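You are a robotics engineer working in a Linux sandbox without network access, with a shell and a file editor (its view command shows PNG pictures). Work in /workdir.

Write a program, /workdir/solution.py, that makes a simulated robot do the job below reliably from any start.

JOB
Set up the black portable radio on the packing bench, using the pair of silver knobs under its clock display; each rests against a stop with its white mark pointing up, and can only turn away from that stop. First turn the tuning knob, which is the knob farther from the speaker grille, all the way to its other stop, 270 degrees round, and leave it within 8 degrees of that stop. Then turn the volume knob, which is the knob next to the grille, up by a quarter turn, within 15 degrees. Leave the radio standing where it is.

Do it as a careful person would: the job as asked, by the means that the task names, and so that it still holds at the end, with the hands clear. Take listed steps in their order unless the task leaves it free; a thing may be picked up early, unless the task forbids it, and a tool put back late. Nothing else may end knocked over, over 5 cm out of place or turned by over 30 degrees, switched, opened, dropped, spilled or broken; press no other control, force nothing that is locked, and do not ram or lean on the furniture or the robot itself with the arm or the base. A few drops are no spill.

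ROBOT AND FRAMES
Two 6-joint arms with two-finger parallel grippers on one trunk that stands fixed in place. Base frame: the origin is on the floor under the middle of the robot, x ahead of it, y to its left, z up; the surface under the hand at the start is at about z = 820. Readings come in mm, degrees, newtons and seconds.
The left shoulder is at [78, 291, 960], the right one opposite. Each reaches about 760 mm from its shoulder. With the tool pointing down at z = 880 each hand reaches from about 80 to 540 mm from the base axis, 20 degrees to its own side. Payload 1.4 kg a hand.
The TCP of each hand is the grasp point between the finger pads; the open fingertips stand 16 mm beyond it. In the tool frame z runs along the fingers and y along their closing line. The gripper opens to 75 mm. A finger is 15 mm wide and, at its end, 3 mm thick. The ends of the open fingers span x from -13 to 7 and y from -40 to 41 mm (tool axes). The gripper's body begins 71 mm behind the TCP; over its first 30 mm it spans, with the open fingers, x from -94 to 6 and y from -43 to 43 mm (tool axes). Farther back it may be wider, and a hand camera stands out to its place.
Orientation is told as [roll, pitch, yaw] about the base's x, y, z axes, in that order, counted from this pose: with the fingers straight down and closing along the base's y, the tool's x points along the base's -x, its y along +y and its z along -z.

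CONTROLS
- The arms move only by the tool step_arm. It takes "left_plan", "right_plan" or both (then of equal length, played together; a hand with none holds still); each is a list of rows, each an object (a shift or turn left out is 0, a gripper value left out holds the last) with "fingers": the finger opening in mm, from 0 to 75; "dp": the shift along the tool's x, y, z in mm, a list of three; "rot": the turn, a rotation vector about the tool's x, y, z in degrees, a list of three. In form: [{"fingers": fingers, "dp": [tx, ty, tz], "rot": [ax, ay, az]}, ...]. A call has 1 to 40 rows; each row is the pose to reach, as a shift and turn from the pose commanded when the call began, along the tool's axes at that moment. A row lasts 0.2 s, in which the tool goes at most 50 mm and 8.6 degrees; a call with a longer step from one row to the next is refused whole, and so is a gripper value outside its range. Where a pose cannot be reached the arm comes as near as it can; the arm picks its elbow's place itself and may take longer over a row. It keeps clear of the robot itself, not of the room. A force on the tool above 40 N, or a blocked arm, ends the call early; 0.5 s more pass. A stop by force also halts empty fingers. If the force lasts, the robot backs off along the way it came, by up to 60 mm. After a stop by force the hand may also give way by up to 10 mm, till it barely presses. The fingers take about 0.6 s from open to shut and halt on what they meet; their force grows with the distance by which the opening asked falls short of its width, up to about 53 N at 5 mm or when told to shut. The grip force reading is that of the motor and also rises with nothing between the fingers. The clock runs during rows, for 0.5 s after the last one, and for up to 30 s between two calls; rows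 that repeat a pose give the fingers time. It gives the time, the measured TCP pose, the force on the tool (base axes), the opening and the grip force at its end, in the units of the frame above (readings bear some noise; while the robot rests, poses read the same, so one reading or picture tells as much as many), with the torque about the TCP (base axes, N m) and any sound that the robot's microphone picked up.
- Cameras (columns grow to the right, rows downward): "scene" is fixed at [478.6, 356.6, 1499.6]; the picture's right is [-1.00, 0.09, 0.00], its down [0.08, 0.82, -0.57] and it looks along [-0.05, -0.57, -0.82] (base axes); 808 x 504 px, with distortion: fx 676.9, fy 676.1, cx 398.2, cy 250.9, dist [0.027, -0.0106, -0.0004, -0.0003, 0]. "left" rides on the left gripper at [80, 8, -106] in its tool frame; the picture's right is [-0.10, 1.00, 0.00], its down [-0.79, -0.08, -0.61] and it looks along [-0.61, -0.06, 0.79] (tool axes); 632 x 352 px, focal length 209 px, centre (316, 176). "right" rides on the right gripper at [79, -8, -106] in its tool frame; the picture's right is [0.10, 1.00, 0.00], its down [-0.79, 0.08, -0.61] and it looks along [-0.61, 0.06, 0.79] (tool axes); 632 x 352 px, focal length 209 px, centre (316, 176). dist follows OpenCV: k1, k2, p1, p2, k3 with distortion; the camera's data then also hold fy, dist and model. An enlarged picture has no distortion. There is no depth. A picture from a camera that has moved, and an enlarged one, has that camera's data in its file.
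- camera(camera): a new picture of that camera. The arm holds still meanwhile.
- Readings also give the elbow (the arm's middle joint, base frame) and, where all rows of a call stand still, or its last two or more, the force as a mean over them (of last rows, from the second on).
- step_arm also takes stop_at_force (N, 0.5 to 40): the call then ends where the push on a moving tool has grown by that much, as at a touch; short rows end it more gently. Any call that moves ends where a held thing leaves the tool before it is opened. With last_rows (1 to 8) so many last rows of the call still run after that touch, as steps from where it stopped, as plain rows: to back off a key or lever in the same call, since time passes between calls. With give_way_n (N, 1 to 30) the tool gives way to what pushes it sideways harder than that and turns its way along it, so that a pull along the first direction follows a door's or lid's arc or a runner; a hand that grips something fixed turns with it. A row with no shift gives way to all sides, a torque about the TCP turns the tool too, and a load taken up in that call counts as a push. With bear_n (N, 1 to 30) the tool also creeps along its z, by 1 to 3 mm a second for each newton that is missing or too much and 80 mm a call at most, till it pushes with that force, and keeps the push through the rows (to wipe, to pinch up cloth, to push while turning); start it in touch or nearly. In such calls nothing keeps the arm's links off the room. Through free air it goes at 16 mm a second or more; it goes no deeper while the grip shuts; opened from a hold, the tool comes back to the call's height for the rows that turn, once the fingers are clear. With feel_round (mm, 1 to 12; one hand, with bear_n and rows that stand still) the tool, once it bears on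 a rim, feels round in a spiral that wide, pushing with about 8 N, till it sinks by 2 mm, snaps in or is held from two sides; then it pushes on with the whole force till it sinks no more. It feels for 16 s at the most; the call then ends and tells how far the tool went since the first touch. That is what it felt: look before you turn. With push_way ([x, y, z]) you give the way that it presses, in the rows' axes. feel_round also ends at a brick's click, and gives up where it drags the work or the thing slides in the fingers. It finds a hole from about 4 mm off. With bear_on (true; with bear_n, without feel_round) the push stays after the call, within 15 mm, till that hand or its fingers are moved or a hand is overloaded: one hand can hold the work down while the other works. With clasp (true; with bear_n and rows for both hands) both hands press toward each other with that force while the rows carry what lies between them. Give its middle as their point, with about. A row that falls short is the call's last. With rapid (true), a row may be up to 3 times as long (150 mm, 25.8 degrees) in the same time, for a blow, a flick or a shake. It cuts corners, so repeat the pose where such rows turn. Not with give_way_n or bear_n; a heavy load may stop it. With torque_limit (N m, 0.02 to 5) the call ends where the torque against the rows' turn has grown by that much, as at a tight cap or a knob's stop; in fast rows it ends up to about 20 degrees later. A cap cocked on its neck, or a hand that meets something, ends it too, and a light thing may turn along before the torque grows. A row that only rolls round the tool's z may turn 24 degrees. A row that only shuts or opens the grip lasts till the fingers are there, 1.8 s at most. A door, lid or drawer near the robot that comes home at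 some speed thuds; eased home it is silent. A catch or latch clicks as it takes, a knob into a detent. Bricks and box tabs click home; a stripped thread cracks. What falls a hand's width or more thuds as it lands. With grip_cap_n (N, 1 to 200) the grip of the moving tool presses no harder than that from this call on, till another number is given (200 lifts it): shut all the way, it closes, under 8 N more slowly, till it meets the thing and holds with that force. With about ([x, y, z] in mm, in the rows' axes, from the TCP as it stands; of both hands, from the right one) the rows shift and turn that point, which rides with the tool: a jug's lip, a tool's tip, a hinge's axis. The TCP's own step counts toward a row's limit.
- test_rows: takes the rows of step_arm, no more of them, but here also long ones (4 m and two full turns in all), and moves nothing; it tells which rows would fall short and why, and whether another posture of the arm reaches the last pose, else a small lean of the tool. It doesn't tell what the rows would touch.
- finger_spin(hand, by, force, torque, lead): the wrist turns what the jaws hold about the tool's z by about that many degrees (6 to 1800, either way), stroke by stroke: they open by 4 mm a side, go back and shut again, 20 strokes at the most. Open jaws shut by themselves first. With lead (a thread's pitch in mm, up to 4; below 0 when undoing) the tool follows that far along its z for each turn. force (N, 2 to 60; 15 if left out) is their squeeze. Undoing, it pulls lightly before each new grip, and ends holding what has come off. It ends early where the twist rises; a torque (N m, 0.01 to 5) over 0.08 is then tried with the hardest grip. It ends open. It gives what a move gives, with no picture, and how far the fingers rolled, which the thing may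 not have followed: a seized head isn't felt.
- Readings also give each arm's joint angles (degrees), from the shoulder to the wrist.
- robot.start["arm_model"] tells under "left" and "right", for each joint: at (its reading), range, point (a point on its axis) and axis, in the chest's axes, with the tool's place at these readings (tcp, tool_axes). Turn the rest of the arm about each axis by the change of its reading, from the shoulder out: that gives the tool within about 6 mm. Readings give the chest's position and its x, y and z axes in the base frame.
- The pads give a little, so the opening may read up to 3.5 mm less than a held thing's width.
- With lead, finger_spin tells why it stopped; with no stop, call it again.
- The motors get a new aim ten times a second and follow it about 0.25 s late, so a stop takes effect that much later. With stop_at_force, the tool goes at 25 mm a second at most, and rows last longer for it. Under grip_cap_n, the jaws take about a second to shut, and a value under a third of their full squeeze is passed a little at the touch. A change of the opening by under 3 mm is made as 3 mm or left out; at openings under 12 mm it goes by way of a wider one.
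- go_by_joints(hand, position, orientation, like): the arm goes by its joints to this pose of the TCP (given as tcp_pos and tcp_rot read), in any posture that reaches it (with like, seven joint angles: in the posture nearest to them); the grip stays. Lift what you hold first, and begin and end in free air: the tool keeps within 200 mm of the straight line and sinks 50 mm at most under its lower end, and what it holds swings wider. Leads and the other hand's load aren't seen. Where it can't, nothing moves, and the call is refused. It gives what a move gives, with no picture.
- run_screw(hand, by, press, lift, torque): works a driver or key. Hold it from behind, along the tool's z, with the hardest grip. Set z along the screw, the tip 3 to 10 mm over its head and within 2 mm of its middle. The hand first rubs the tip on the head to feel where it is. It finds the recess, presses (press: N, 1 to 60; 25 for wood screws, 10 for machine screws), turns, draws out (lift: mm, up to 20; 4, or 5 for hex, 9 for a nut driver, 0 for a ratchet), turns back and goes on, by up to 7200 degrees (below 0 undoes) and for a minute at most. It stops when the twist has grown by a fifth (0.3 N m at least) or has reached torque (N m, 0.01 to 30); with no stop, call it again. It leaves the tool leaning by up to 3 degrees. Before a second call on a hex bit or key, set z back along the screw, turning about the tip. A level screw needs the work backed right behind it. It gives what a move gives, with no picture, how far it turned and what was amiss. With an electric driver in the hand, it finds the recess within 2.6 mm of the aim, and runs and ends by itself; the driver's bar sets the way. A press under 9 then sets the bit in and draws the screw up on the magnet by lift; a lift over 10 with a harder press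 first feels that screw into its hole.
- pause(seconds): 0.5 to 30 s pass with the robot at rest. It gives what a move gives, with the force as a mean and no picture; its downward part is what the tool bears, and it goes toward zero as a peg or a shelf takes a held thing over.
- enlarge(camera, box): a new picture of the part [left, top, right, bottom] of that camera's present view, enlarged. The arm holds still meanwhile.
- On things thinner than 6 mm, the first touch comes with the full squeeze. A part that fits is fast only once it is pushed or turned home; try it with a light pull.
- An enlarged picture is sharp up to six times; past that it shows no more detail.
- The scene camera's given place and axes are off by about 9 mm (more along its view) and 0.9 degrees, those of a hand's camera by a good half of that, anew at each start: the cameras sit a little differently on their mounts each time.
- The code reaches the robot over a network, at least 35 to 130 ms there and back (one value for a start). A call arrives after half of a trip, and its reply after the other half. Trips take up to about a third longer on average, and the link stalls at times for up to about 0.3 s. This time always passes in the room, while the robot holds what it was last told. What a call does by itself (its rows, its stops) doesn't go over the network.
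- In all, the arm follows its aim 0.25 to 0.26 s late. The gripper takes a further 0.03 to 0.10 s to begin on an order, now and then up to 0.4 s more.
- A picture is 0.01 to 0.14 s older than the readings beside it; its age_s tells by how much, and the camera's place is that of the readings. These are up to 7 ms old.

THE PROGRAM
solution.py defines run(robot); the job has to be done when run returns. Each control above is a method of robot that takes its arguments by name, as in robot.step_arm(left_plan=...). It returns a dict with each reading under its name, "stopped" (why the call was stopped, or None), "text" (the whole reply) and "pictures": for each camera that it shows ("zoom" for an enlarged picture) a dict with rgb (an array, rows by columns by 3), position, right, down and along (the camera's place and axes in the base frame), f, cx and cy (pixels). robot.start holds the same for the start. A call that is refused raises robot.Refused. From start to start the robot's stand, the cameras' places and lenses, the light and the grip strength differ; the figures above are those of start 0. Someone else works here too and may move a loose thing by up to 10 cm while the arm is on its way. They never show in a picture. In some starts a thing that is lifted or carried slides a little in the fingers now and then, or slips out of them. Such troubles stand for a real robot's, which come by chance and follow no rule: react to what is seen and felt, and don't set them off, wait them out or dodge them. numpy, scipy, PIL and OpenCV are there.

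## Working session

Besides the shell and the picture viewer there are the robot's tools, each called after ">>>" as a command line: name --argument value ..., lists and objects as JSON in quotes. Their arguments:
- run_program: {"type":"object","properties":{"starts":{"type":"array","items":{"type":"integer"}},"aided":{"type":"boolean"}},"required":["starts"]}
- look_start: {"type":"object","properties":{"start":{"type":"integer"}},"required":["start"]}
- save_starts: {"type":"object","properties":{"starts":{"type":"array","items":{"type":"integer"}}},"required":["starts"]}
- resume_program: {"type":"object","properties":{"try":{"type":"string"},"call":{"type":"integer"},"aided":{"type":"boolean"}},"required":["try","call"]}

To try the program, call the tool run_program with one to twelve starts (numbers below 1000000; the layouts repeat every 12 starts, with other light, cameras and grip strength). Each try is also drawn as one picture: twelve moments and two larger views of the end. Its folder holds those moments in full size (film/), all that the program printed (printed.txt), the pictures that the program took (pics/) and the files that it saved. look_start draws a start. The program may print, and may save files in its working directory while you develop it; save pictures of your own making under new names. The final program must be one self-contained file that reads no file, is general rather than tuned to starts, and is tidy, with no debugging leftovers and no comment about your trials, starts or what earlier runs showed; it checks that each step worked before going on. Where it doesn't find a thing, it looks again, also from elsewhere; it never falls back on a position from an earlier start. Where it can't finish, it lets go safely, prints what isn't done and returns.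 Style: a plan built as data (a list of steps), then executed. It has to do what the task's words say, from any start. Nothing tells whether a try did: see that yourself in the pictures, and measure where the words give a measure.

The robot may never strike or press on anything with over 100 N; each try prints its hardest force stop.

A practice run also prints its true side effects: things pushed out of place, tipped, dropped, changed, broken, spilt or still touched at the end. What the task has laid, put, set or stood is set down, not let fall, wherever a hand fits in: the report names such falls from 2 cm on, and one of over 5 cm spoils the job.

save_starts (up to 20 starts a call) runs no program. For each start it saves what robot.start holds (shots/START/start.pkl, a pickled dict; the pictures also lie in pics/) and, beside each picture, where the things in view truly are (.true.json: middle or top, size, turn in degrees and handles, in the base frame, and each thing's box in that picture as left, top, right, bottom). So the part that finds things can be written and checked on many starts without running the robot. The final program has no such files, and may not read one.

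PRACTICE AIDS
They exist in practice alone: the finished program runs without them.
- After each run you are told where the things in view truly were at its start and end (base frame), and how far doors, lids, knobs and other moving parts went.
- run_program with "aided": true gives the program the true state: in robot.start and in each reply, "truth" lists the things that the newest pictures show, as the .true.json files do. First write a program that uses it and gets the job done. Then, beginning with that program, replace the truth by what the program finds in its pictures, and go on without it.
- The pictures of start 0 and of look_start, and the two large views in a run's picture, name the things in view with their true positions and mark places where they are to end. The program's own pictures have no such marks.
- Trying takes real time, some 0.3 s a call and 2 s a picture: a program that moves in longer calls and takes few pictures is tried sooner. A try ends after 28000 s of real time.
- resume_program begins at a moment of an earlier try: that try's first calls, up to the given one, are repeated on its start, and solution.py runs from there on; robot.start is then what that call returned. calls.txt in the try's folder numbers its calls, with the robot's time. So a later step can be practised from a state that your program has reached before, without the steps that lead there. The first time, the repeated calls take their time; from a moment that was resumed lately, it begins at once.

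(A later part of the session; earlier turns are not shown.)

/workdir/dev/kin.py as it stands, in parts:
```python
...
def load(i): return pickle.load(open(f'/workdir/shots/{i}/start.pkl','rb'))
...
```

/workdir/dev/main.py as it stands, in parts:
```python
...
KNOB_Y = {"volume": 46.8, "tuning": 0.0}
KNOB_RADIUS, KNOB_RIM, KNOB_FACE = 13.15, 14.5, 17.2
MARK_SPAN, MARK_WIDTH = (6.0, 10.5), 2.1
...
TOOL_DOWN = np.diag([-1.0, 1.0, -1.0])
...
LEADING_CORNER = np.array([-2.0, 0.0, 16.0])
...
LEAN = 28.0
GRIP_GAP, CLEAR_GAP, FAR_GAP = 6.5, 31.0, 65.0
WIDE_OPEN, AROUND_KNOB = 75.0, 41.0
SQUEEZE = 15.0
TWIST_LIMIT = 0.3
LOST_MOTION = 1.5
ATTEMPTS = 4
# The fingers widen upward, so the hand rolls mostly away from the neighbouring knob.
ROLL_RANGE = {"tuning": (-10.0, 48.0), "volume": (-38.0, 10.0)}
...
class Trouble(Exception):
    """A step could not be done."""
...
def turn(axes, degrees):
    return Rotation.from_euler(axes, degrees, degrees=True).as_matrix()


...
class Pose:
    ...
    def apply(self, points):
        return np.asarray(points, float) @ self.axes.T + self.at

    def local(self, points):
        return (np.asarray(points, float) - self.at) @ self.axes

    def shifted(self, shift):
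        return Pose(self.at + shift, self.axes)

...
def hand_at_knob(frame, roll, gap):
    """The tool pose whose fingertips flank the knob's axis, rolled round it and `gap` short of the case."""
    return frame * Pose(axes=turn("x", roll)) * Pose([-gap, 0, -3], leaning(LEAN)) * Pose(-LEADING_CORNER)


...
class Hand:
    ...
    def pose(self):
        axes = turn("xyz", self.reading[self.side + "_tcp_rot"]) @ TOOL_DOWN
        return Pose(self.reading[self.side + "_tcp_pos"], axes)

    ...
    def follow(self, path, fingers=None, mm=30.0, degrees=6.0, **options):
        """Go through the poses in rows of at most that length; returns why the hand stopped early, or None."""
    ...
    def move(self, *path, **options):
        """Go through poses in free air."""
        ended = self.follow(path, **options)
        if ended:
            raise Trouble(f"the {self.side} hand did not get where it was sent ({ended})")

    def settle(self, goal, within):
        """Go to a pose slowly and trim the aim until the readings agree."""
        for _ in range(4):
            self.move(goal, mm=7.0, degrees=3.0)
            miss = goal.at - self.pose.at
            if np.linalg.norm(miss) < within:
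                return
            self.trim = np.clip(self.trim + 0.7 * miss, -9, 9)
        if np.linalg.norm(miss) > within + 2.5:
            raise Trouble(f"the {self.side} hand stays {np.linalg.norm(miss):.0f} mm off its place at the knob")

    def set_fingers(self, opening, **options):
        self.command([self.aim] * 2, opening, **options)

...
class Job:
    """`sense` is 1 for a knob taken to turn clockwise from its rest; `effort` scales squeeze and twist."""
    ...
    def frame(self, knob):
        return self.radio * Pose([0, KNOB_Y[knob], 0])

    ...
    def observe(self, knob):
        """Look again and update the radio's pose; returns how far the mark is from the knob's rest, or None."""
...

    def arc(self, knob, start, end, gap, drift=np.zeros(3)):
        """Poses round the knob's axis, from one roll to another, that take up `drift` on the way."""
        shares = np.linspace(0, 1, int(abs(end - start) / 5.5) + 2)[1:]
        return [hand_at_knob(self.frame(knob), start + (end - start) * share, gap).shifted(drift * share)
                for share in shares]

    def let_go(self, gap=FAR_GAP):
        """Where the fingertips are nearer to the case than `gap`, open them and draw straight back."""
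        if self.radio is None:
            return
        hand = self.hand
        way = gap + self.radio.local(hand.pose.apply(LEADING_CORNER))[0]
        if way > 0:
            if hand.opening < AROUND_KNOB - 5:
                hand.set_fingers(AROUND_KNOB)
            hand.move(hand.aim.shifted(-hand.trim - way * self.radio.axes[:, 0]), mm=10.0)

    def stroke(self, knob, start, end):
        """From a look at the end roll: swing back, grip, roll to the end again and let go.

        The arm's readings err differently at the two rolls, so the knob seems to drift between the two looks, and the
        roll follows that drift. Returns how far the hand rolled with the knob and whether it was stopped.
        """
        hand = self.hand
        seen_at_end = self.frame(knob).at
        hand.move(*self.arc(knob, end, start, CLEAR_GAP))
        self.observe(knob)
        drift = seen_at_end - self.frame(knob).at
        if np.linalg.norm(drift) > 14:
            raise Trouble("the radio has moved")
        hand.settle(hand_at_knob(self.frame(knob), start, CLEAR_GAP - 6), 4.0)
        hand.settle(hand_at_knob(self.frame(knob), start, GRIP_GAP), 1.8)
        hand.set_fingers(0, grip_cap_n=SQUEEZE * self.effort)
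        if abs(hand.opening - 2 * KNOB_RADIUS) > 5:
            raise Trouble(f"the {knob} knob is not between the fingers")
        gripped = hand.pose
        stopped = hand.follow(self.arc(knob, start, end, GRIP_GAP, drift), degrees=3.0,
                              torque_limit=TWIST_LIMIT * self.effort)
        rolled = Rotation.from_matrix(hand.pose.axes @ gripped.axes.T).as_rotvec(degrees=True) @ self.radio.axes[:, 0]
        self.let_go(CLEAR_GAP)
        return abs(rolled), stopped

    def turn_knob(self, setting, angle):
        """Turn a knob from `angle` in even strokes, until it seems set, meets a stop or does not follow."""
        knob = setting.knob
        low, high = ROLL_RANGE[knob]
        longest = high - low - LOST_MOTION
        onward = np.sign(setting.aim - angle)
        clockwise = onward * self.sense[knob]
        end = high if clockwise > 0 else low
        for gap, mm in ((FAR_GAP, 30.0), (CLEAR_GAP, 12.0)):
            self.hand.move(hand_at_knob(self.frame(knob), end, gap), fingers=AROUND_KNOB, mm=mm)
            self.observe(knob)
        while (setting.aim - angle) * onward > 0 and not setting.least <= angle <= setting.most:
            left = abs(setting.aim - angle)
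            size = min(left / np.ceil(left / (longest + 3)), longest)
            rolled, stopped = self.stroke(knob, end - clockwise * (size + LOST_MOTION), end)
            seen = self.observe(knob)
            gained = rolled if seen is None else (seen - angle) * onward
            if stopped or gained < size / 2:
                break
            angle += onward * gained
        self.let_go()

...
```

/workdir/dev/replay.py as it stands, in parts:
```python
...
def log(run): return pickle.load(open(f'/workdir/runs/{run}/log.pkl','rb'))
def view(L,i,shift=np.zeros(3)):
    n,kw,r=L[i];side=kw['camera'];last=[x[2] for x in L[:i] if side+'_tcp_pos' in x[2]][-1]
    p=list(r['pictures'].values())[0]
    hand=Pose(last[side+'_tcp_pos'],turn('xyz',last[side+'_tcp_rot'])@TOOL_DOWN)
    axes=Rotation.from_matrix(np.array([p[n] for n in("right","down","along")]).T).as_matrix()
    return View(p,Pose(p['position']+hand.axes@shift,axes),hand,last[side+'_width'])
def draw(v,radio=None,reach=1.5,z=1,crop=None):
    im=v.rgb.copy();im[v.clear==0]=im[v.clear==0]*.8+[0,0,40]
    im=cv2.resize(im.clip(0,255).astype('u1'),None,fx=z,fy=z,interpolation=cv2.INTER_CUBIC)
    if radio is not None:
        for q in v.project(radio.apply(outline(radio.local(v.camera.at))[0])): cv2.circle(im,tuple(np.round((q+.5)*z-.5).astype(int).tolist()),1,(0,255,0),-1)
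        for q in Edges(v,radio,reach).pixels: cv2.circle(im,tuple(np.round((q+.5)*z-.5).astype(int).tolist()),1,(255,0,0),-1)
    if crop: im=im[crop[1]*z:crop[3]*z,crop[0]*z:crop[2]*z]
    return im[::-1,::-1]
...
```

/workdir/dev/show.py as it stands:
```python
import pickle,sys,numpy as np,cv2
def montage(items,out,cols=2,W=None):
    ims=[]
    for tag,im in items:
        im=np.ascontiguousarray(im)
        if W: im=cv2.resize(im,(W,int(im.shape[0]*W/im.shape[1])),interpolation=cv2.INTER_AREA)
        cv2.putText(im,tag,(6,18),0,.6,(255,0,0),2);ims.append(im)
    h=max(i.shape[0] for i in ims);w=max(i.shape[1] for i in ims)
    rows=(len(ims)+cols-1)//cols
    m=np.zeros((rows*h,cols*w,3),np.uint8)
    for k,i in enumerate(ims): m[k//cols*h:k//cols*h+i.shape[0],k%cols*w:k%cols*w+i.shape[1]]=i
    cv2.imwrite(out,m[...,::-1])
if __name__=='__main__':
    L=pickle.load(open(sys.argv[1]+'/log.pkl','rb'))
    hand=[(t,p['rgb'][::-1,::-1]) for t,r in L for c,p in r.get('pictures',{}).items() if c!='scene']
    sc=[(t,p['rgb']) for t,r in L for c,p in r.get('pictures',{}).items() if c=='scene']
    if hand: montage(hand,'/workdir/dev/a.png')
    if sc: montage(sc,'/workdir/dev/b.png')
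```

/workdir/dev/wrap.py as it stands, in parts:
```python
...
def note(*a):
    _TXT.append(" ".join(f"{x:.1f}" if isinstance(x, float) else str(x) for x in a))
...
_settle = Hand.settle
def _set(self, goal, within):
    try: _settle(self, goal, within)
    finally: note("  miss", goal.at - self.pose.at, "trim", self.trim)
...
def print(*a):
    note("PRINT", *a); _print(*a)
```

```bash
cd /workdir; head -32 runs/009_start12/notes.txt | cut -c1-150; cat > dev/t10.py <<'E'
from replay import *
import glob,os
for run in sorted(sum([glob.glob('/workdir/runs/'+p) for p in sys.argv[1:]],[])):
    L=log(os.path.basename(run)); obs=[];out={}
    for i,e in enumerate(L):
        if '_obs' in e[2]: obs.append(e[2]['_obs'])
        if 'torque_limit' in e[1]:
            k=obs[-1]['knob'];f=lambda o:Pose(o['at'],o['axes']).apply([0,KNOB_Y[k],0])
            out.setdefault(k,[]).append(f(obs[-2])-f(obs[-1]))
    print(run[-11:],{k:np.mean(v,0).round(1) for k,v in out.items()}, obs[-1]['shift'].round(1) if obs else '')
L=log('009_start12')
ims=[]
for i,e in enumerate(L[:28]):
    if '_obs' in e[2]:
        o=e[2]['_obs'];r=Pose(o['at'],o['axes'])
        ims.append((str(i),draw(view(L,i-1,o['shift']),r,z=2,crop=(150,50,480,300))))
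montage(ims,'/workdir/dev/a.png',3,W=600)
E
cd dev; python3 t10.py '008*' '009*'
```

```text
#1 t2.2 l n8  p [289.5, 329.5, 1006.4] F [-0.8, -0.6, -1.7] T [-0.01, -0.05, 0.02] w 75.0 0.1    || [502.0, 100.0, 916.0] -90.0 0 0.0 0.0
#2 t3.5 r n4  p [251.9, -78.0, 1008.7] F [3.5, 2.4, 1.7] T [0.08, -0.05, 0.04] w 75.0 0.1    || [502.0, 100.0, 916.0] -90.0 0 0.0 0.0
#3 t6.7 r n13  p [254.8, -18.7, 992.9] F [1.8, -1.7, 0.4] T [0.03, 0.08, 0.09] w 75.0 0.1    || [502.0, 100.0, 916.0] -90.0 0 0.0 0.0
#4 cam  || [502.0, 100.0, 916.0] -90.0 0 0.0 0.0
search [468.4 -17.6 865.3]
#5 t11.5 r n13  p [330.7, 7.9, 924.0] F [-4.3, -4.4, -0.8] T [-0.05, -0.01, -0.02] w 75.0 0.1    || [502.0, 100.0, 916.0] -90.0 0 0.0 0.0
#6 cam  || [502.0, 100.0, 916.0] -90.0 0 0.0 0.0
shift [-3.2 -5.5  5. ]
#8 t14.9 r n13  p [255.9, -16.8, 989.4] F [1.1, 3.3, 0.2] T [0.09, 0.07, 0.05] w 75.0 0.1    || [502.0, 100.0, 916.0] -90.0 0 0.0 0.0
#9 cam  || [502.0, 100.0, 916.0] -90.0 0 0.0 0.0
search [474.8 -23.2 866.3]
#10 t18.6 r n6  p [368.2, -21.3, 930.2] F [-2.3, -3.7, -0.3] T [-0.1, 0.02, -0.07] w 75.0 0.1    || [502.0, 100.0, 916.0] -90.0 0 0.0 0.0
#11 cam  || [502.0, 100.0, 916.0] -90.0 0 0.0 0.0
track tuning [467.6 -15.5 863.3] [-4.8  2.9  0.9] mark 0.1
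#13 t20.1 r n3  p [378.5, -25.8, 905.1] F [1.0, 3.4, -0.8] T [0.02, 0.04, 0.0] w 75.0 0.0    || [502.0, 100.0, 916.0] -90.0 0 0.0 0.0
#14 cam  || [502.0, 100.0, 916.0] -90.0 0 0.0 0.0
track tuning [471.7 -13.4 860.5] [-5.   3.   0.9] mark -0.5
#16 t23.0 r n10  p [392.5, -15.6, 869.7] F [-0.7, 0.3, 0.0] T [-0.09, 0.01, -0.01] w 40.9 0.0    || [502.0, 100.0, 916.0] -90.0 0 0.0 0.0
#17 cam  || [502.0, 100.0, 916.0] -90.0 0 0.0 0.0
track tuning [475.7  -3.7 848.7] [-4.7  2.9 -0.1] mark -0.5
#19 t25.3 r n5  p [426.7, -7.0, 851.8] F [-2.0, -1.4, 1.6] T [-0.02, 0.04, -0.08] w 40.9 0.0    || [502.0, 100.0, 916.0] -90.0 0 0.0 0.0
#20 cam  || [502.0, 100.0, 916.0] -90.0 0 0.0 0.0
track tuning [476.4  -1.9 850.8] [-4.6  3.  -0.1] mark -0.2
#22 t28.6 r n12  p [430.4, -0.9, 857.6] F [-0.2, -1.6, 1.0] T [0.06, 0.04, 0.01] w 40.9 0.0    || [502.0, 100.0, 916.0] -90.0 0 0.0 0.0
#23 cam  || [502.0, 100.0, 916.0] -90.0 0 0.0 0.0
track tuning [473.2  -5.4 865.6] [-5.2  3.   0.4] mark -0.3
PRINT Could not turn the tuning knob to its other stop: the radio has moved.
#25 t30.9 r n5  p [394.7, 0.7, 854.3] F [2.5, 3.0, -1.3] T [0.05, 0.04, 0.07] w 40.9 0.1    || [502.0, 100.0, 916.0] -90.0 0 0.0 0.0
#26 t33.1 r n8  p [254.5, -19.6, 985.9] F [1.6, 0.2, -2.0] T [0.04, 0.04, 0.04] w 75.0 0.1    || [502.0, 100.0, 916.0] -90.0 0 0.0 0.0
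#27 cam  || [502.0, 100.0, 916.0] -90.0 0 0.0 0.0
search [474.1 -22.6 865.8]
#28 t36.6 r n6  p [366.7, -20.7, 930.8] F [-3.5, -3.8, -0.8] T [-0.07, -0.02, -0.09] w 75.0 0.1    || [502.0, 100.0, 916.0] -90.0 0 0.0 0.0
008_start11 {'tuning': array([-2. , -0.5,  5.6]), 'volume': array([0.7, 1.5, 4.7])} [-0.   3.7 -1.9]
/008_start2 {'tuning': array([-0.2, -0.9,  0.4])} [-12.8  -3.7   5.1]
/008_start3 {'tuning': array([-0.8, -2.8,  3.2]), 'volume': array([ 1.9, -1.6,  3.4])} [-3.  -3.7  4. ]
/008_start4 {'tuning': array([ 0.7, -0.2,  0.3]), 'volume': array([ 1.6, -0.2, -0.4])} [-5.5  0.3  6.9]
/008_start7 {'tuning': array([-1.9, -1.5,  3.3]), 'volume': array([-0.2,  0.1,  3.3])} [-3.2 -1.8  3.3]
/008_start9 {} 
009_start12 {} [-3.2 -5.5  5. ]
009_start13 {'tuning': array([ 2.1,  0.5, -3.1]), 'volume': array([ 1.6, -1.6, -3.9])} [-3.8  2.8  2.3]
009_start14 {'tuning': array([ 0. , -0.6,  0.2]), 'volume': array([ 1.4, -0.9,  0.4])} [ 0.5  3.7 -5.7]
009_start16 {'tuning': array([ 0.7,  0.2, -2.3]), 'volume': array([ 1.5, -1.3, -2. ])} [-6.7  4.8  4.8]
009_start17 {'tuning': array([ 1.7,  1.6, -4. ]), 'volume': array([ 0.8, -0.6, -4.4])} [-7.  -1.7  5.3]
009_start18 {'tuning': array([ 0.2,  3.4, -6.7]), 'volume': array([-0.3, -1.2, -6.3])} [ 0.3 -3.7 -7.9]
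/009_start2 {'tuning': array([-0.2, -1. ,  0.4]), 'volume': array([ 1.4, -0.9,  0.8])} [-12.6  -3.6   4.8]
/009_start9 {'tuning': array([ 1.4, -3.9, -1.8]), 'volume': array([ 2.1, -5.1, -1.4])} [ 7.8 -1.7 -2. ]
```

View /workdir/dev/a.png

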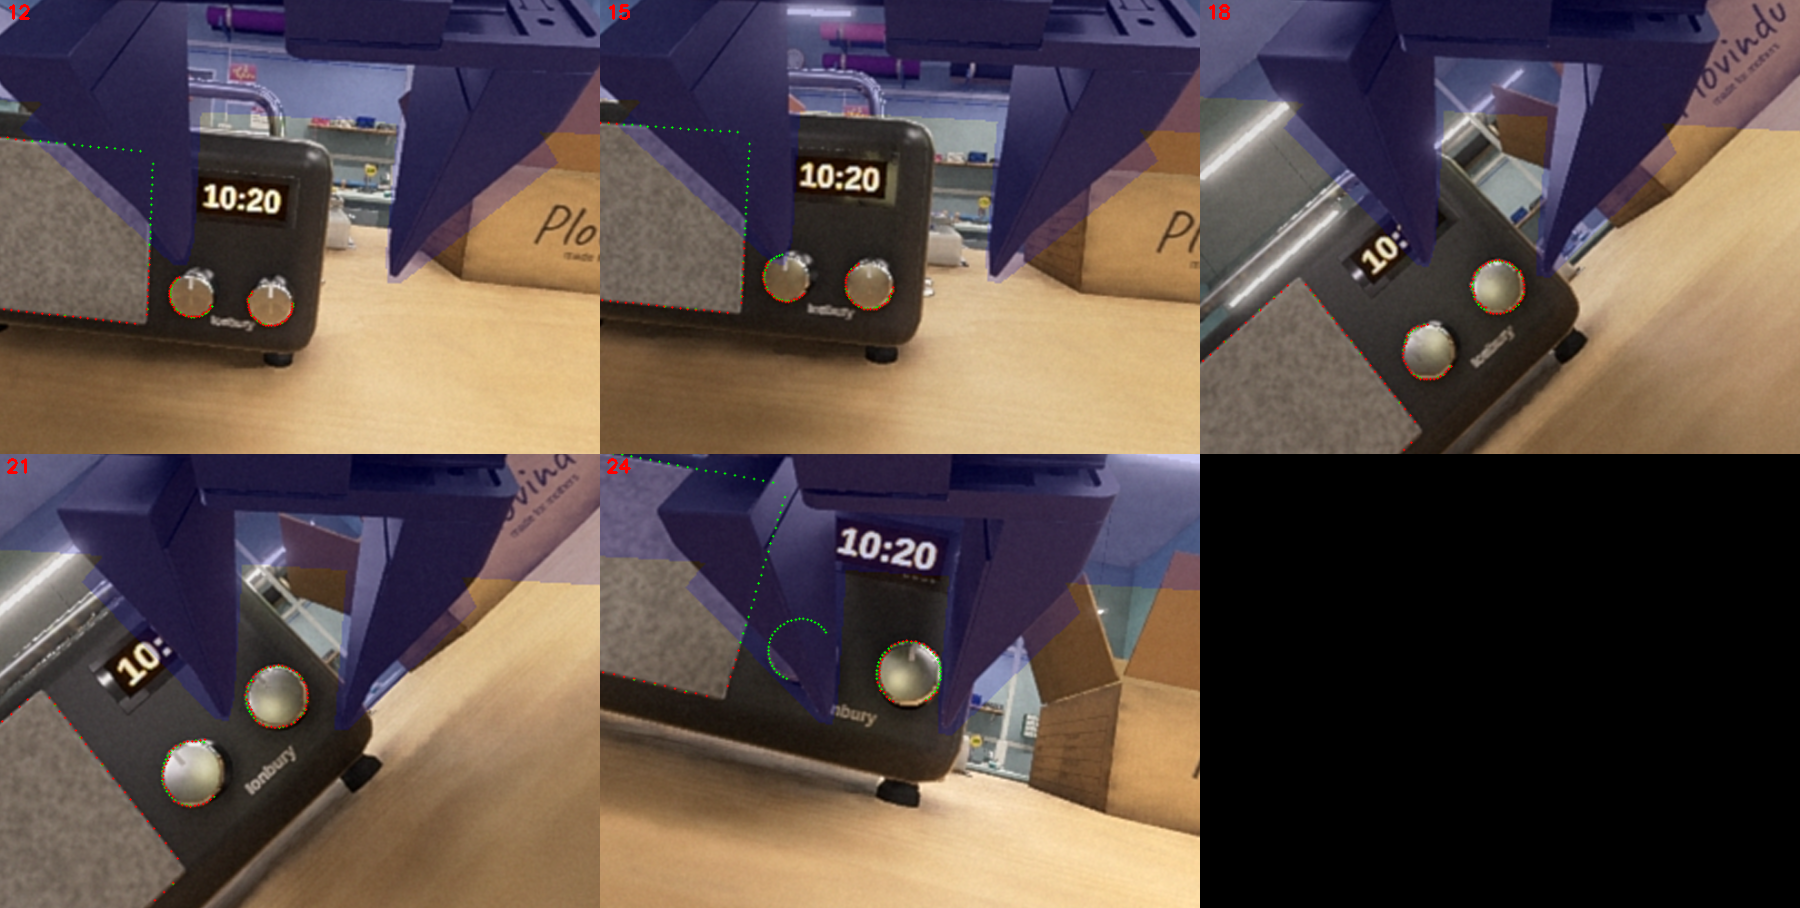

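View /workdir/runs/009_start18/film.png

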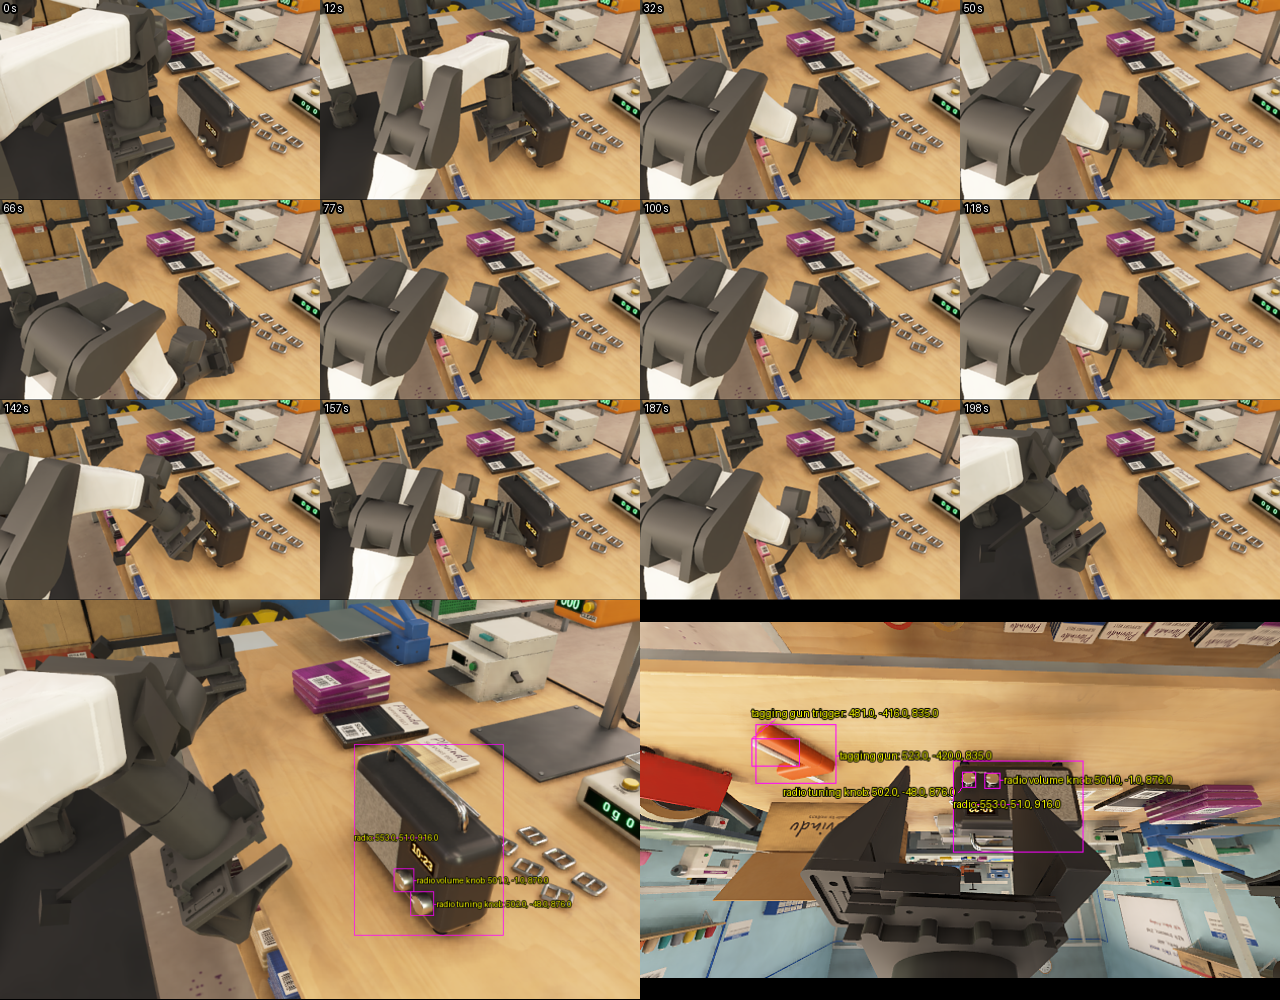

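```bash
cd /workdir; ls runs/009_start18/film | head -20; grep -E "grip_cap|torque_limit|PRINT|miss" runs/009_start18/notes.txt | sed -E 's/\{.*\} p//; s/stopped in row ([0-9]+).*\|\|/STOP \1 ||/' | cut -c1-170
```

```text
00_0s.png
01_12s.png
02_32s.png
03_50s.png
04_66s.png
05_77s.png
06_100s.png
07_118s.png
08_142s.png
09_157s.png
10_187s.png
11_198s.png
  miss [ 2.3 -0.3  2.9] trim [0. 0. 0.]
  miss [1.1 0.8 0.5] trim [ 1.5  0.  -3.6]
#29 t36.6 r n2  [496.3, -54.2, 868.6] F [-2.9, -2.0, 1.1] T [0.09, -0.06, -0.06] w 26.6 17.7    || [552.0, 50.0, 916.0] -90.0 0 0.0 0.0
#30 t44.2 r n23  [498.3, -51.6, 862.4] F [-5.6, -2.0, 4.9] T [-0.08, 0.03, -0.06] w 26.8 17.8    || [553.0, 50.0, 916.0] -90.0 0 57.1 0.0
  miss [0.  0.5 1.7] trim [2.5 0.5 5.6]
  miss [-1.8 -1.  -1.7] trim [-0.5 -1.4 -6. ]
#45 t60.6 r n2  [500.1, -52.7, 869.8] F [-0.1, 0.0, 0.8] T [-0.16, 0.05, -0.09] w 27.5 10.1    || [553.0, 50.0, 916.0] -90.0 0 57.0 0.0
#46 t66.3 r n23  [501.2, -51.6, 863.1] F [-1.0, -0.7, 2.8] T [-0.1, 0.01, -0.02] w 27.5 9.9  ['heard: click']  || [553.0, 50.0, 916.0] -90.0 0 112.4 0.0
  miss [-0.3 -0.6  2.7] trim [2.6 0.6 4.6]
  miss [-0.3  0.2 -0.5] trim [-0.2 -1.6 -5.5]
#61 t82.3 r n2  [499.2, -53.1, 868.8] F [-0.4, 0.0, 1.4] T [-0.06, 0.06, -0.01] w 27.2 8.8    || [553.0, 51.0, 916.0] -90.0 0 112.5 0.0
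#62 t89.2 r n23  [500.5, -51.5, 862.7] F [-0.6, 0.1, 2.8] T [-0.14, 0.13, -0.09] w 27.4 10.6    || [553.0, 51.0, 916.0] -90.0 0 168.8 0.0
  miss [-0.4  0.2  0.9] trim [3.  1.2 5.9]
  miss [-0.5 -0.7 -1.4] trim [ 0.4 -1.9 -5. ]
#76 t104.5 r n2  [499.1, -53.2, 868.9] F [-0.4, 0.3, 2.8] T [-0.03, 0.08, -0.03] w 27.4 17.2    || [553.0, 51.0, 916.0] -90.0 0 169.0 0.0
#77 t111.7 r n23  [500.0, -51.0, 862.6] F [-1.9, -1.0, 3.4] T [-0.09, 0.02, 0.02] w 27.2 16.0  ['heard: click']  || [553.0, 51.0, 916.0] -90.0 0 220.9 0.0
  miss [-0.6  0.4  2.3] trim [ 2.1 -0.3  1.9]
  miss [-1.3 -0.1 -1.7] trim [-0.1 -1.5 -5.2]
#92 t127.9 r n2  [499.8, -52.6, 870.3] F [0.1, 1.6, 2.0] T [-0.09, 0.04, -0.03] w 27.4 16.9    || [553.0, 51.0, 916.0] -90.0 0 221.1 0.0
#93 t134.4 r n23  [500.7, -51.7, 863.6] F [-1.2, -0.9, 3.8] T [-0.34, 0.07, -0.09] w 27.4 17.3  ['heard: click']  || [553.0, 51.0, 916.0] -90.0 0 270.0 0.0
PRINT The tuning knob stands at 269 degrees.
  miss [-0.2  1.3  1.6] trim [-0.1 -1.5 -5.2]
  miss [-0.1  0.4  0.1] trim [ 1.5  0.8 -4.6]
#123 t160.4 r n2  [499.4, -4.1, 874.6] F [-0.9, -0.9, 1.9] T [-0.11, 0.06, -0.03] w 27.0 13.9    || [553.0, 51.0, 916.0] -90.0 0 270.0 0.0
#124 t165.2 r n19  [499.1, -6.8, 869.4] F [-1.9, 1.1, 3.6] T [-0.1, -0.09, -0.03] w 27.2 15.1    || [553.0, 51.0, 916.0] -90.0 0 270.0 43.6
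  miss [ 0.1 -2.8  2.4] trim [ 1.5  0.8 -4.6]
  miss [-0.9 -0.7 -1. ] trim [ 3.9  1.2 -2.2]
#136 t178.0 r n2  [501.8, -2.2, 877.2] F [-2.5, -0.7, 2.2] T [-0.06, 0.08, 0.01] w 27.0 14.1    || [553.0, 51.0, 916.0] -90.0 0 270.0 43.3
#137 t184.0 r n19  [500.7, -6.7, 872.8] F [-2.7, 0.9, 3.8] T [-0.07, -0.1, -0.06] w 27.0 14.0  ['heard: click']  || [553.0, 51.0, 916.0] -90.0 0 270.0 88.3
PRINT The volume knob stands at 91 degrees.
PRINT The tuning knob stands at 269 degrees.
PRINT The radio is set up.
```

```bash
cd /workdir; sed -n '/^#46 /,/^#62 /p' runs/009_start18/notes.txt | cut -c1-130; cat > dev/t11.py <<'E'
from replay import *
import glob,os
# for every move in a stroke: where the leading corner stood in the knob's frame, in hand-rolled axes (gap, closing, along finger)
for run in sorted(sum([glob.glob('/workdir/runs/'+p) for p in sys.argv[1:]],[])):
    L=log(os.path.basename(run)); o=None; worst=[];n=0
    for i,e in enumerate(L):
        if '_obs' in e[2]: o=e[2]['_obs']
        if e[0]=='step_arm' and o and not 'grip_cap_n' in e[1]:
            side='right' if 'right_plan' in e[1] else 'left'
            if e[2][side+'_width']<35: continue
            h=Pose(e[2][side+'_tcp_pos'],turn('xyz',e[2][side+'_tcp_rot'])@TOOL_DOWN)
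            fr=Pose(o['at'],o['axes'])*Pose([0,KNOB_Y[o['knob']],0])
            c=fr.local(h.apply(LEADING_CORNER)); yv=fr.axes.T@h.axes[:,1]; roll=np.degrees(np.arctan2(yv[2],yv[1]))
            c=turn('x',-roll)@c+[0,0,3]
            if -c[0]<18 and L[i-1][1].get('torque_limit') is None: worst.append(c)
    w=np.array(worst)
    if len(w): print(run[-11:],len(w),'min',w.min(0).round(1),'max',w.max(0).round(1))
E
cd dev; python3 t11.py '008*' '009*'
```

```text
#46 t66.3 r n23 {'torque_limit': 0.3} p [501.2, -51.6, 863.1] F [-1.0, -0.7, 2.8] T [-0.1, 0.01, -0.02] w 27.5 9.9  ['heard: click
#47 t67.5 r n2  p [500.6, -51.3, 862.8] F [-0.4, 0.8, 1.8] T [-0.11, 0.02, -0.03] w 40.7 0.1    || [553.0, 50.0, 916.0] -90.0 0 11
#48 t68.9 r n4  p [469.9, -53.7, 851.5] F [2.6, 0.4, -1.6] T [-0.05, 0.05, 0.05] w 40.7 0.0    || [553.0, 50.0, 916.0] -90.0 0 112
#49 cam  || [553.0, 50.0, 916.0] -90.0 0 112.5 0.0
track tuning [519.9 -46.8 858.8] [-4.   1.1  1.7] mark 112.8
#51 t72.3 r n12  p [473.6, -49.3, 859.3] F [-2.6, -3.3, 1.0] T [0.11, 0.02, -0.01] w 40.7 0.0    || [553.0, 50.0, 916.0] -90.0 0 1
#52 cam  || [553.0, 50.0, 916.0] -90.0 0 112.5 0.0
track tuning [519.8 -50.8 865.4] [-4.5  2.3  2. ] mark 112.7
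#54 t74.0 r n3  p [477.1, -53.0, 861.0] F [-1.8, -1.9, -1.4] T [0.05, -0.1, -0.01] w 40.7 0.1    || [553.0, 50.0, 916.0] -90.0 0 1
#55 t75.0 r n2  p [478.2, -53.1, 863.3] F [-1.3, 0.4, -2.7] T [0.05, -0.07, -0.08] w 40.7 0.1    || [553.0, 50.0, 916.0] -90.0 0 1
#56 t76.0 r n2  p [480.1, -51.0, 867.0] F [-0.4, 0.5, -2.6] T [0.08, -0.07, 0.02] w 40.7 0.1    || [553.0, 50.0, 916.0] -90.0 0 11
  miss [-0.3 -0.6  2.7] trim [2.6 0.6 4.6]
#57 t77.4 r n4  p [499.2, -50.1, 876.3] F [-2.4, -2.7, 1.1] T [0.03, -0.04, -0.04] w 40.7 0.2    || [553.0, 50.0, 916.0] -90.0 0 1
#58 t78.4 r n2  p [499.7, -49.8, 872.4] F [-1.7, -1.4, 2.2] T [-0.02, 0.01, -0.08] w 40.7 0.1    || [553.0, 50.0, 916.0] -90.0 0 1
#59 t79.5 r n2  p [500.0, -49.7, 872.5] F [0.2, 1.1, 1.9] T [-0.02, 0.04, -0.06] w 40.7 0.1    || [553.0, 50.0, 916.0] -90.0 0 112
#60 t80.5 r n2  p [498.6, -51.1, 869.4] F [-0.3, 1.4, 1.3] T [-0.09, 0.01, -0.01] w 40.7 0.0    || [553.0, 50.0, 916.0] -90.0 0 11
  miss [-0.3  0.2 -0.5] trim [-0.2 -1.6 -5.5]
#61 t82.3 r n2 {'grip_cap_n': 15.0} p [499.2, -53.1, 868.8] F [-0.4, 0.0, 1.4] T [-0.06, 0.06, -0.01] w 27.2 8.8    || [553.0, 51.
#62 t89.2 r n23 {'torque_limit': 0.3} p [500.5, -51.5, 862.7] F [-0.6, 0.1, 2.8] T [-0.14, 0.13, -0.09] w 27.4 10.6    || [553.0, 
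008_start11 10 min [-8.3 -2.5 -1.1] max [-5.3  0.6  3.2]
/008_start2 7 min [-7.5 -0.6 -1. ] max [-6.1  0.4  3.7]
/008_start3 13 min [-9.3 -3.4 -2.2] max [-5.7  1.   1.8]
/008_start4 12 min [-9.  -1.7 -1.1] max [-5.7  0.4  2.5]
/008_start7 9 min [-9.1 -2.1  0. ] max [-6.5  0.   2.1]
009_start13 13 min [-9.3 -4.1 -3.3] max [-5.5  0.5  2.1]
009_start14 10 min [-8.  -1.5 -0.3] max [-6.3  0.3  2.6]
009_start16 9 min [-9.8 -2.  -0.1] max [-6.2  0.7  3.1]
009_start17 13 min [-9.8 -3.2 -2. ] max [-4.5  0.4  4.3]
009_start18 23 min [-8.9 -1.8 -2.8] max [-4.3  1.1 10. ]
/009_start2 9 min [-7.5 -0.9 -1.5] max [-6.3  0.8  3.8]
/009_start9 15 min [-10.3  -2.7  -2.6] max [-5.3  1.1  2.8]
```

```bash
cd /workdir; python3 - <<'E'
s=open('dev/main.py').read()
s=s.replace('KNOB_FACE = 13.15, 14.5, 17.2','KNOB_FACE = 13.15, 14.5, 17.4')
s=s.replace('GRIP_GAP, CLEAR_GAP, FAR_GAP = 6.5, 31.0, 65.0','GRIP_GAP, ENTRY_GAP, CLEAR_GAP, FAR_GAP = 6.5, 25.0, 37.0, 65.0')
a=s.index('    def settle('); b=s.index('    def set_fingers')
s=s[:a]+'''    def settle(self, goal, within, along=(0, 1, 2)):
        """Go to a pose slowly and trim the aim until the readings agree along the given tool axes."""
        ways = goal.axes[:, along]
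        for _ in range(6):
            self.move(goal, mm=7.0, degrees=3.0)
            miss = ways @ ways.T @ (goal.at - self.pose.at)
            if np.linalg.norm(miss) < within:
                return
            self.trim = np.clip(self.trim + 0.7 * miss, -TRIM_LIMIT, TRIM_LIMIT)
        if np.linalg.norm(miss) > 5:
            raise Trouble(f"the {self.side} hand stays {np.linalg.norm(miss):.0f} mm off its place at the knob")

'''+s[b:]
s=s.replace('''LOST_MOTION = 1.5
''','''LOST_MOTION = 1.5
TRIM_LIMIT = np.array([7.0, 10.0, 12.0])
''')
a=s.index('    def arc('); b=s.index('    def let_go')
s=s[:a]+'''    def arc(self, knob, start, end, gap):
        """Poses round the knob's axis, from one roll to another."""
        rolls = np.linspace(start, end, int(abs(end - start) / 5.5) + 2)[1:]
        return [hand_at_knob(self.frame(knob), roll, gap) for roll in rolls]

    def line_up(self, knob, roll, gap):
        """Stand in front of a knob and look, until the look no longer shifts it much; returns where it is seen."""
        for _ in range(4):
            before = self.frame(knob)
            self.hand.move(hand_at_knob(before, roll, gap), fingers=AROUND_KNOB, mm=20.0)
            self.observe(knob)
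            if np.linalg.norm(self.frame(knob).at - before.at) < 6:
                return
        raise Trouble("the radio does not stand still")

'''.replace('; returns where it is seen','')+s[b:]
a=s.index('    def stroke('); b=s.index('    def turn_knob')
s=s[:a]+'''    def swing_back(self, knob, start, end):
        """From a look at the end roll, swing to the start roll; returns the path that turns the knob between them.

        The arm's readings err differently at each roll, so the knob seems to drift. The path follows that drift.
        """
        middle = (start + end) / 2
        places = [self.frame(knob).at]
        for before, roll in ((end, middle), (middle, start)):
            self.hand.move(*self.arc(knob, before, roll, CLEAR_GAP))
            self.observe(knob)
            places.append(self.frame(knob).at)
        drifts = np.array(places) - places[-1]
        if np.linalg.norm(drifts[0]) > 30 or np.linalg.norm(drifts[1] - drifts[0] / 2) > 7:
            raise Trouble("the radio has moved")
        curve = np.polyfit([1, 0.5, 0], drifts, 2)
        path = self.arc(knob, start, end, GRIP_GAP)
        return [pose.shifted(np.polyval(curve, (row + 1) / len(path))) for row, pose in enumerate(path)]

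    def stroke(self, knob, start, end):
        """Grip at the start roll, roll to the end and let go; returns the angle rolled and whether it was stopped."""
        hand = self.hand
        path = self.swing_back(knob, start, end)
        hand.settle(hand_at_knob(self.frame(knob), start, ENTRY_GAP), 2.5, along=[1])
        hand.settle(hand_at_knob(self.frame(knob), start, GRIP_GAP), 2.0)
        hand.set_fingers(0, grip_cap_n=SQUEEZE * self.effort)
        if abs(hand.opening - 2 * KNOB_RADIUS) > 5:
            raise Trouble(f"the {knob} knob is not between the fingers")
        gripped = hand.pose
        stopped = hand.follow(path, degrees=3.0, torque_limit=TWIST_LIMIT * self.effort)
        rolled = Rotation.from_matrix(hand.pose.axes @ gripped.axes.T).as_rotvec(degrees=True) @ self.radio.axes[:, 0]
        self.let_go(CLEAR_GAP)
        return abs(rolled), stopped

'''+s[b:]
s=s.replace('''        for gap, mm in ((FAR_GAP, 30.0), (CLEAR_GAP, 12.0)):
            self.hand.move(hand_at_knob(self.frame(knob), end, gap), fingers=AROUND_KNOB, mm=mm)
            self.observe(knob)
''','''        for gap in (FAR_GAP, CLEAR_GAP):
            self.line_up(knob, end, gap)
''')
open('dev/main.py','w').write(s)
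w=open('dev/wrap.py').read()
w=w.replace('def _set(self, goal, within):\n    try: _settle(self, goal, within)','def _set(self, goal, within, **k):\n    try: _settle(self, goal, within, **k)')
w+='''
_swing = Job.swing_back
def _sw(self, knob, start, end):
    p = _swing(self, knob, start, end); q = self.arc(knob, start, end, GRIP_GAP)
    note("drift", knob, start, end, p[len(p)//2-1].at - q[len(p)//2-1].at, p[-1].at - q[-1].at); return p
Job.swing_back = _sw
'''
open('dev/wrap.py','w').write(w)
E
cat dev/main.py dev/wrap.py > solution.py
cat > dev/t12.py <<'E'
# knob changes outside the turning calls, radio displacement, stops
import sys,glob,pickle,numpy as np
for run in sorted(sum([glob.glob('/workdir/runs/'+p) for p in sys.argv[1:]],[])):
    L=pickle.load(open(run+'/log.pkl','rb')); last={}; stray=[]; c0=None; dmax=0; F=0; turns=[]
    for i,e in enumerate(L):
        t={x['name']:x for x in e[2].get('truth',[]) or []}
        for k in('tuning','volume'):
            n=f'radio {k} knob'
            if n in t:
                if k in last:
                    d=t[n]['now']-last[k]
                    if 'torque_limit' in e[1] and abs(d)>.5: turns.append(f"{k[0]}{d:.0f}"+('S' if e[2]['stopped'] else ''))
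                    elif abs(d)>1.5: stray.append((i,k[0],round(last[k],1),round(d,1)))
                last[k]=t[n]['now']
        if 'radio tuning knob' in t:
            c=np.array(t['radio tuning knob']['centre']);c0=c if c0 is None else c0;dmax=max(dmax,np.linalg.norm(c-c0))
        if e[0]=='step_arm': F=max(F,np.linalg.norm(e[2]['right_force']),np.linalg.norm(e[2]['left_force']))
    print(run[-12:],len(L),last,' '.join(turns),'stray',stray,'moved',round(dmax,1),'F',round(F,1))
E
python3 dev/t12.py '008*' '009*'
```

```text
/008_start11 135 {'tuning': 270.0, 'volume': 89.5} t58 t52 t57 t56 t46S v44 v45 stray [] moved 1.0 F 10.3
s/008_start2 153 {'tuning': 270.0, 'volume': 0.0} t57 t57 t57 t56 t43 stray [] moved 1.0 F 9.5
s/008_start3 158 {'tuning': 270.0, 'volume': 89.3} t57 t47 t45 t45 t45 t32 v42 v24 v24 stray [] moved 1.4 F 8.3
s/008_start4 137 {'tuning': 270.0, 'volume': 89.9} t56 t56 t56 t56 t46 v44 v46 stray [] moved 1.4 F 9.3
s/008_start7 134 {'tuning': 270.0, 'volume': 89.9} t57 t56 t57 t56 t44 v44 v46 stray [] moved 1.0 F 7.6
s/008_start9 60 {'tuning': 0.0, 'volume': 0.0}  stray [] moved 0 F 7.1
/009_start12 81 {'tuning': 0.0, 'volume': 0.0}  stray [] moved 0 F 7.6
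/009_start13 141 {'tuning': 270.0, 'volume': 89.9} t57 t56 t57 t55 t45 v44 v45 stray [] moved 1.0 F 9.0
/009_start14 135 {'tuning': 270.0, 'volume': 90.5} t57 t56 t57 t54 t45 v40 v47 stray [(117, 'v', 87.1, 3.4)] moved 1.0 F 8.6
/009_start16 134 {'tuning': 270.0, 'volume': 89.6} t56 t55 t57 t54 t47 v44 v45 stray [] moved 1.0 F 9.2
/009_start17 139 {'tuning': 270.0, 'volume': 89.8} t57 t57 t56 t56 t45 v45 v44 stray [] moved 1.0 F 9.4
/009_start18 156 {'tuning': 270.0, 'volume': 90.2} t57 t55 t56 t52 t49 v44 v45 stray [(138, 'v', 88.3, 1.9)] moved 1.4 F 9.6
s/009_start2 134 {'tuning': 270.0, 'volume': 89.4} t58 t56 t56 t56 t43S v45 v45 stray [] moved 1.4 F 7.6
s/009_start9 143 {'tuning': 270.0, 'volume': 90.6} t57 t56 t56 t56 t45 v44 v45 stray [(125, 'v', 87.9, 2.7)] moved 1.0 F 7.8
```

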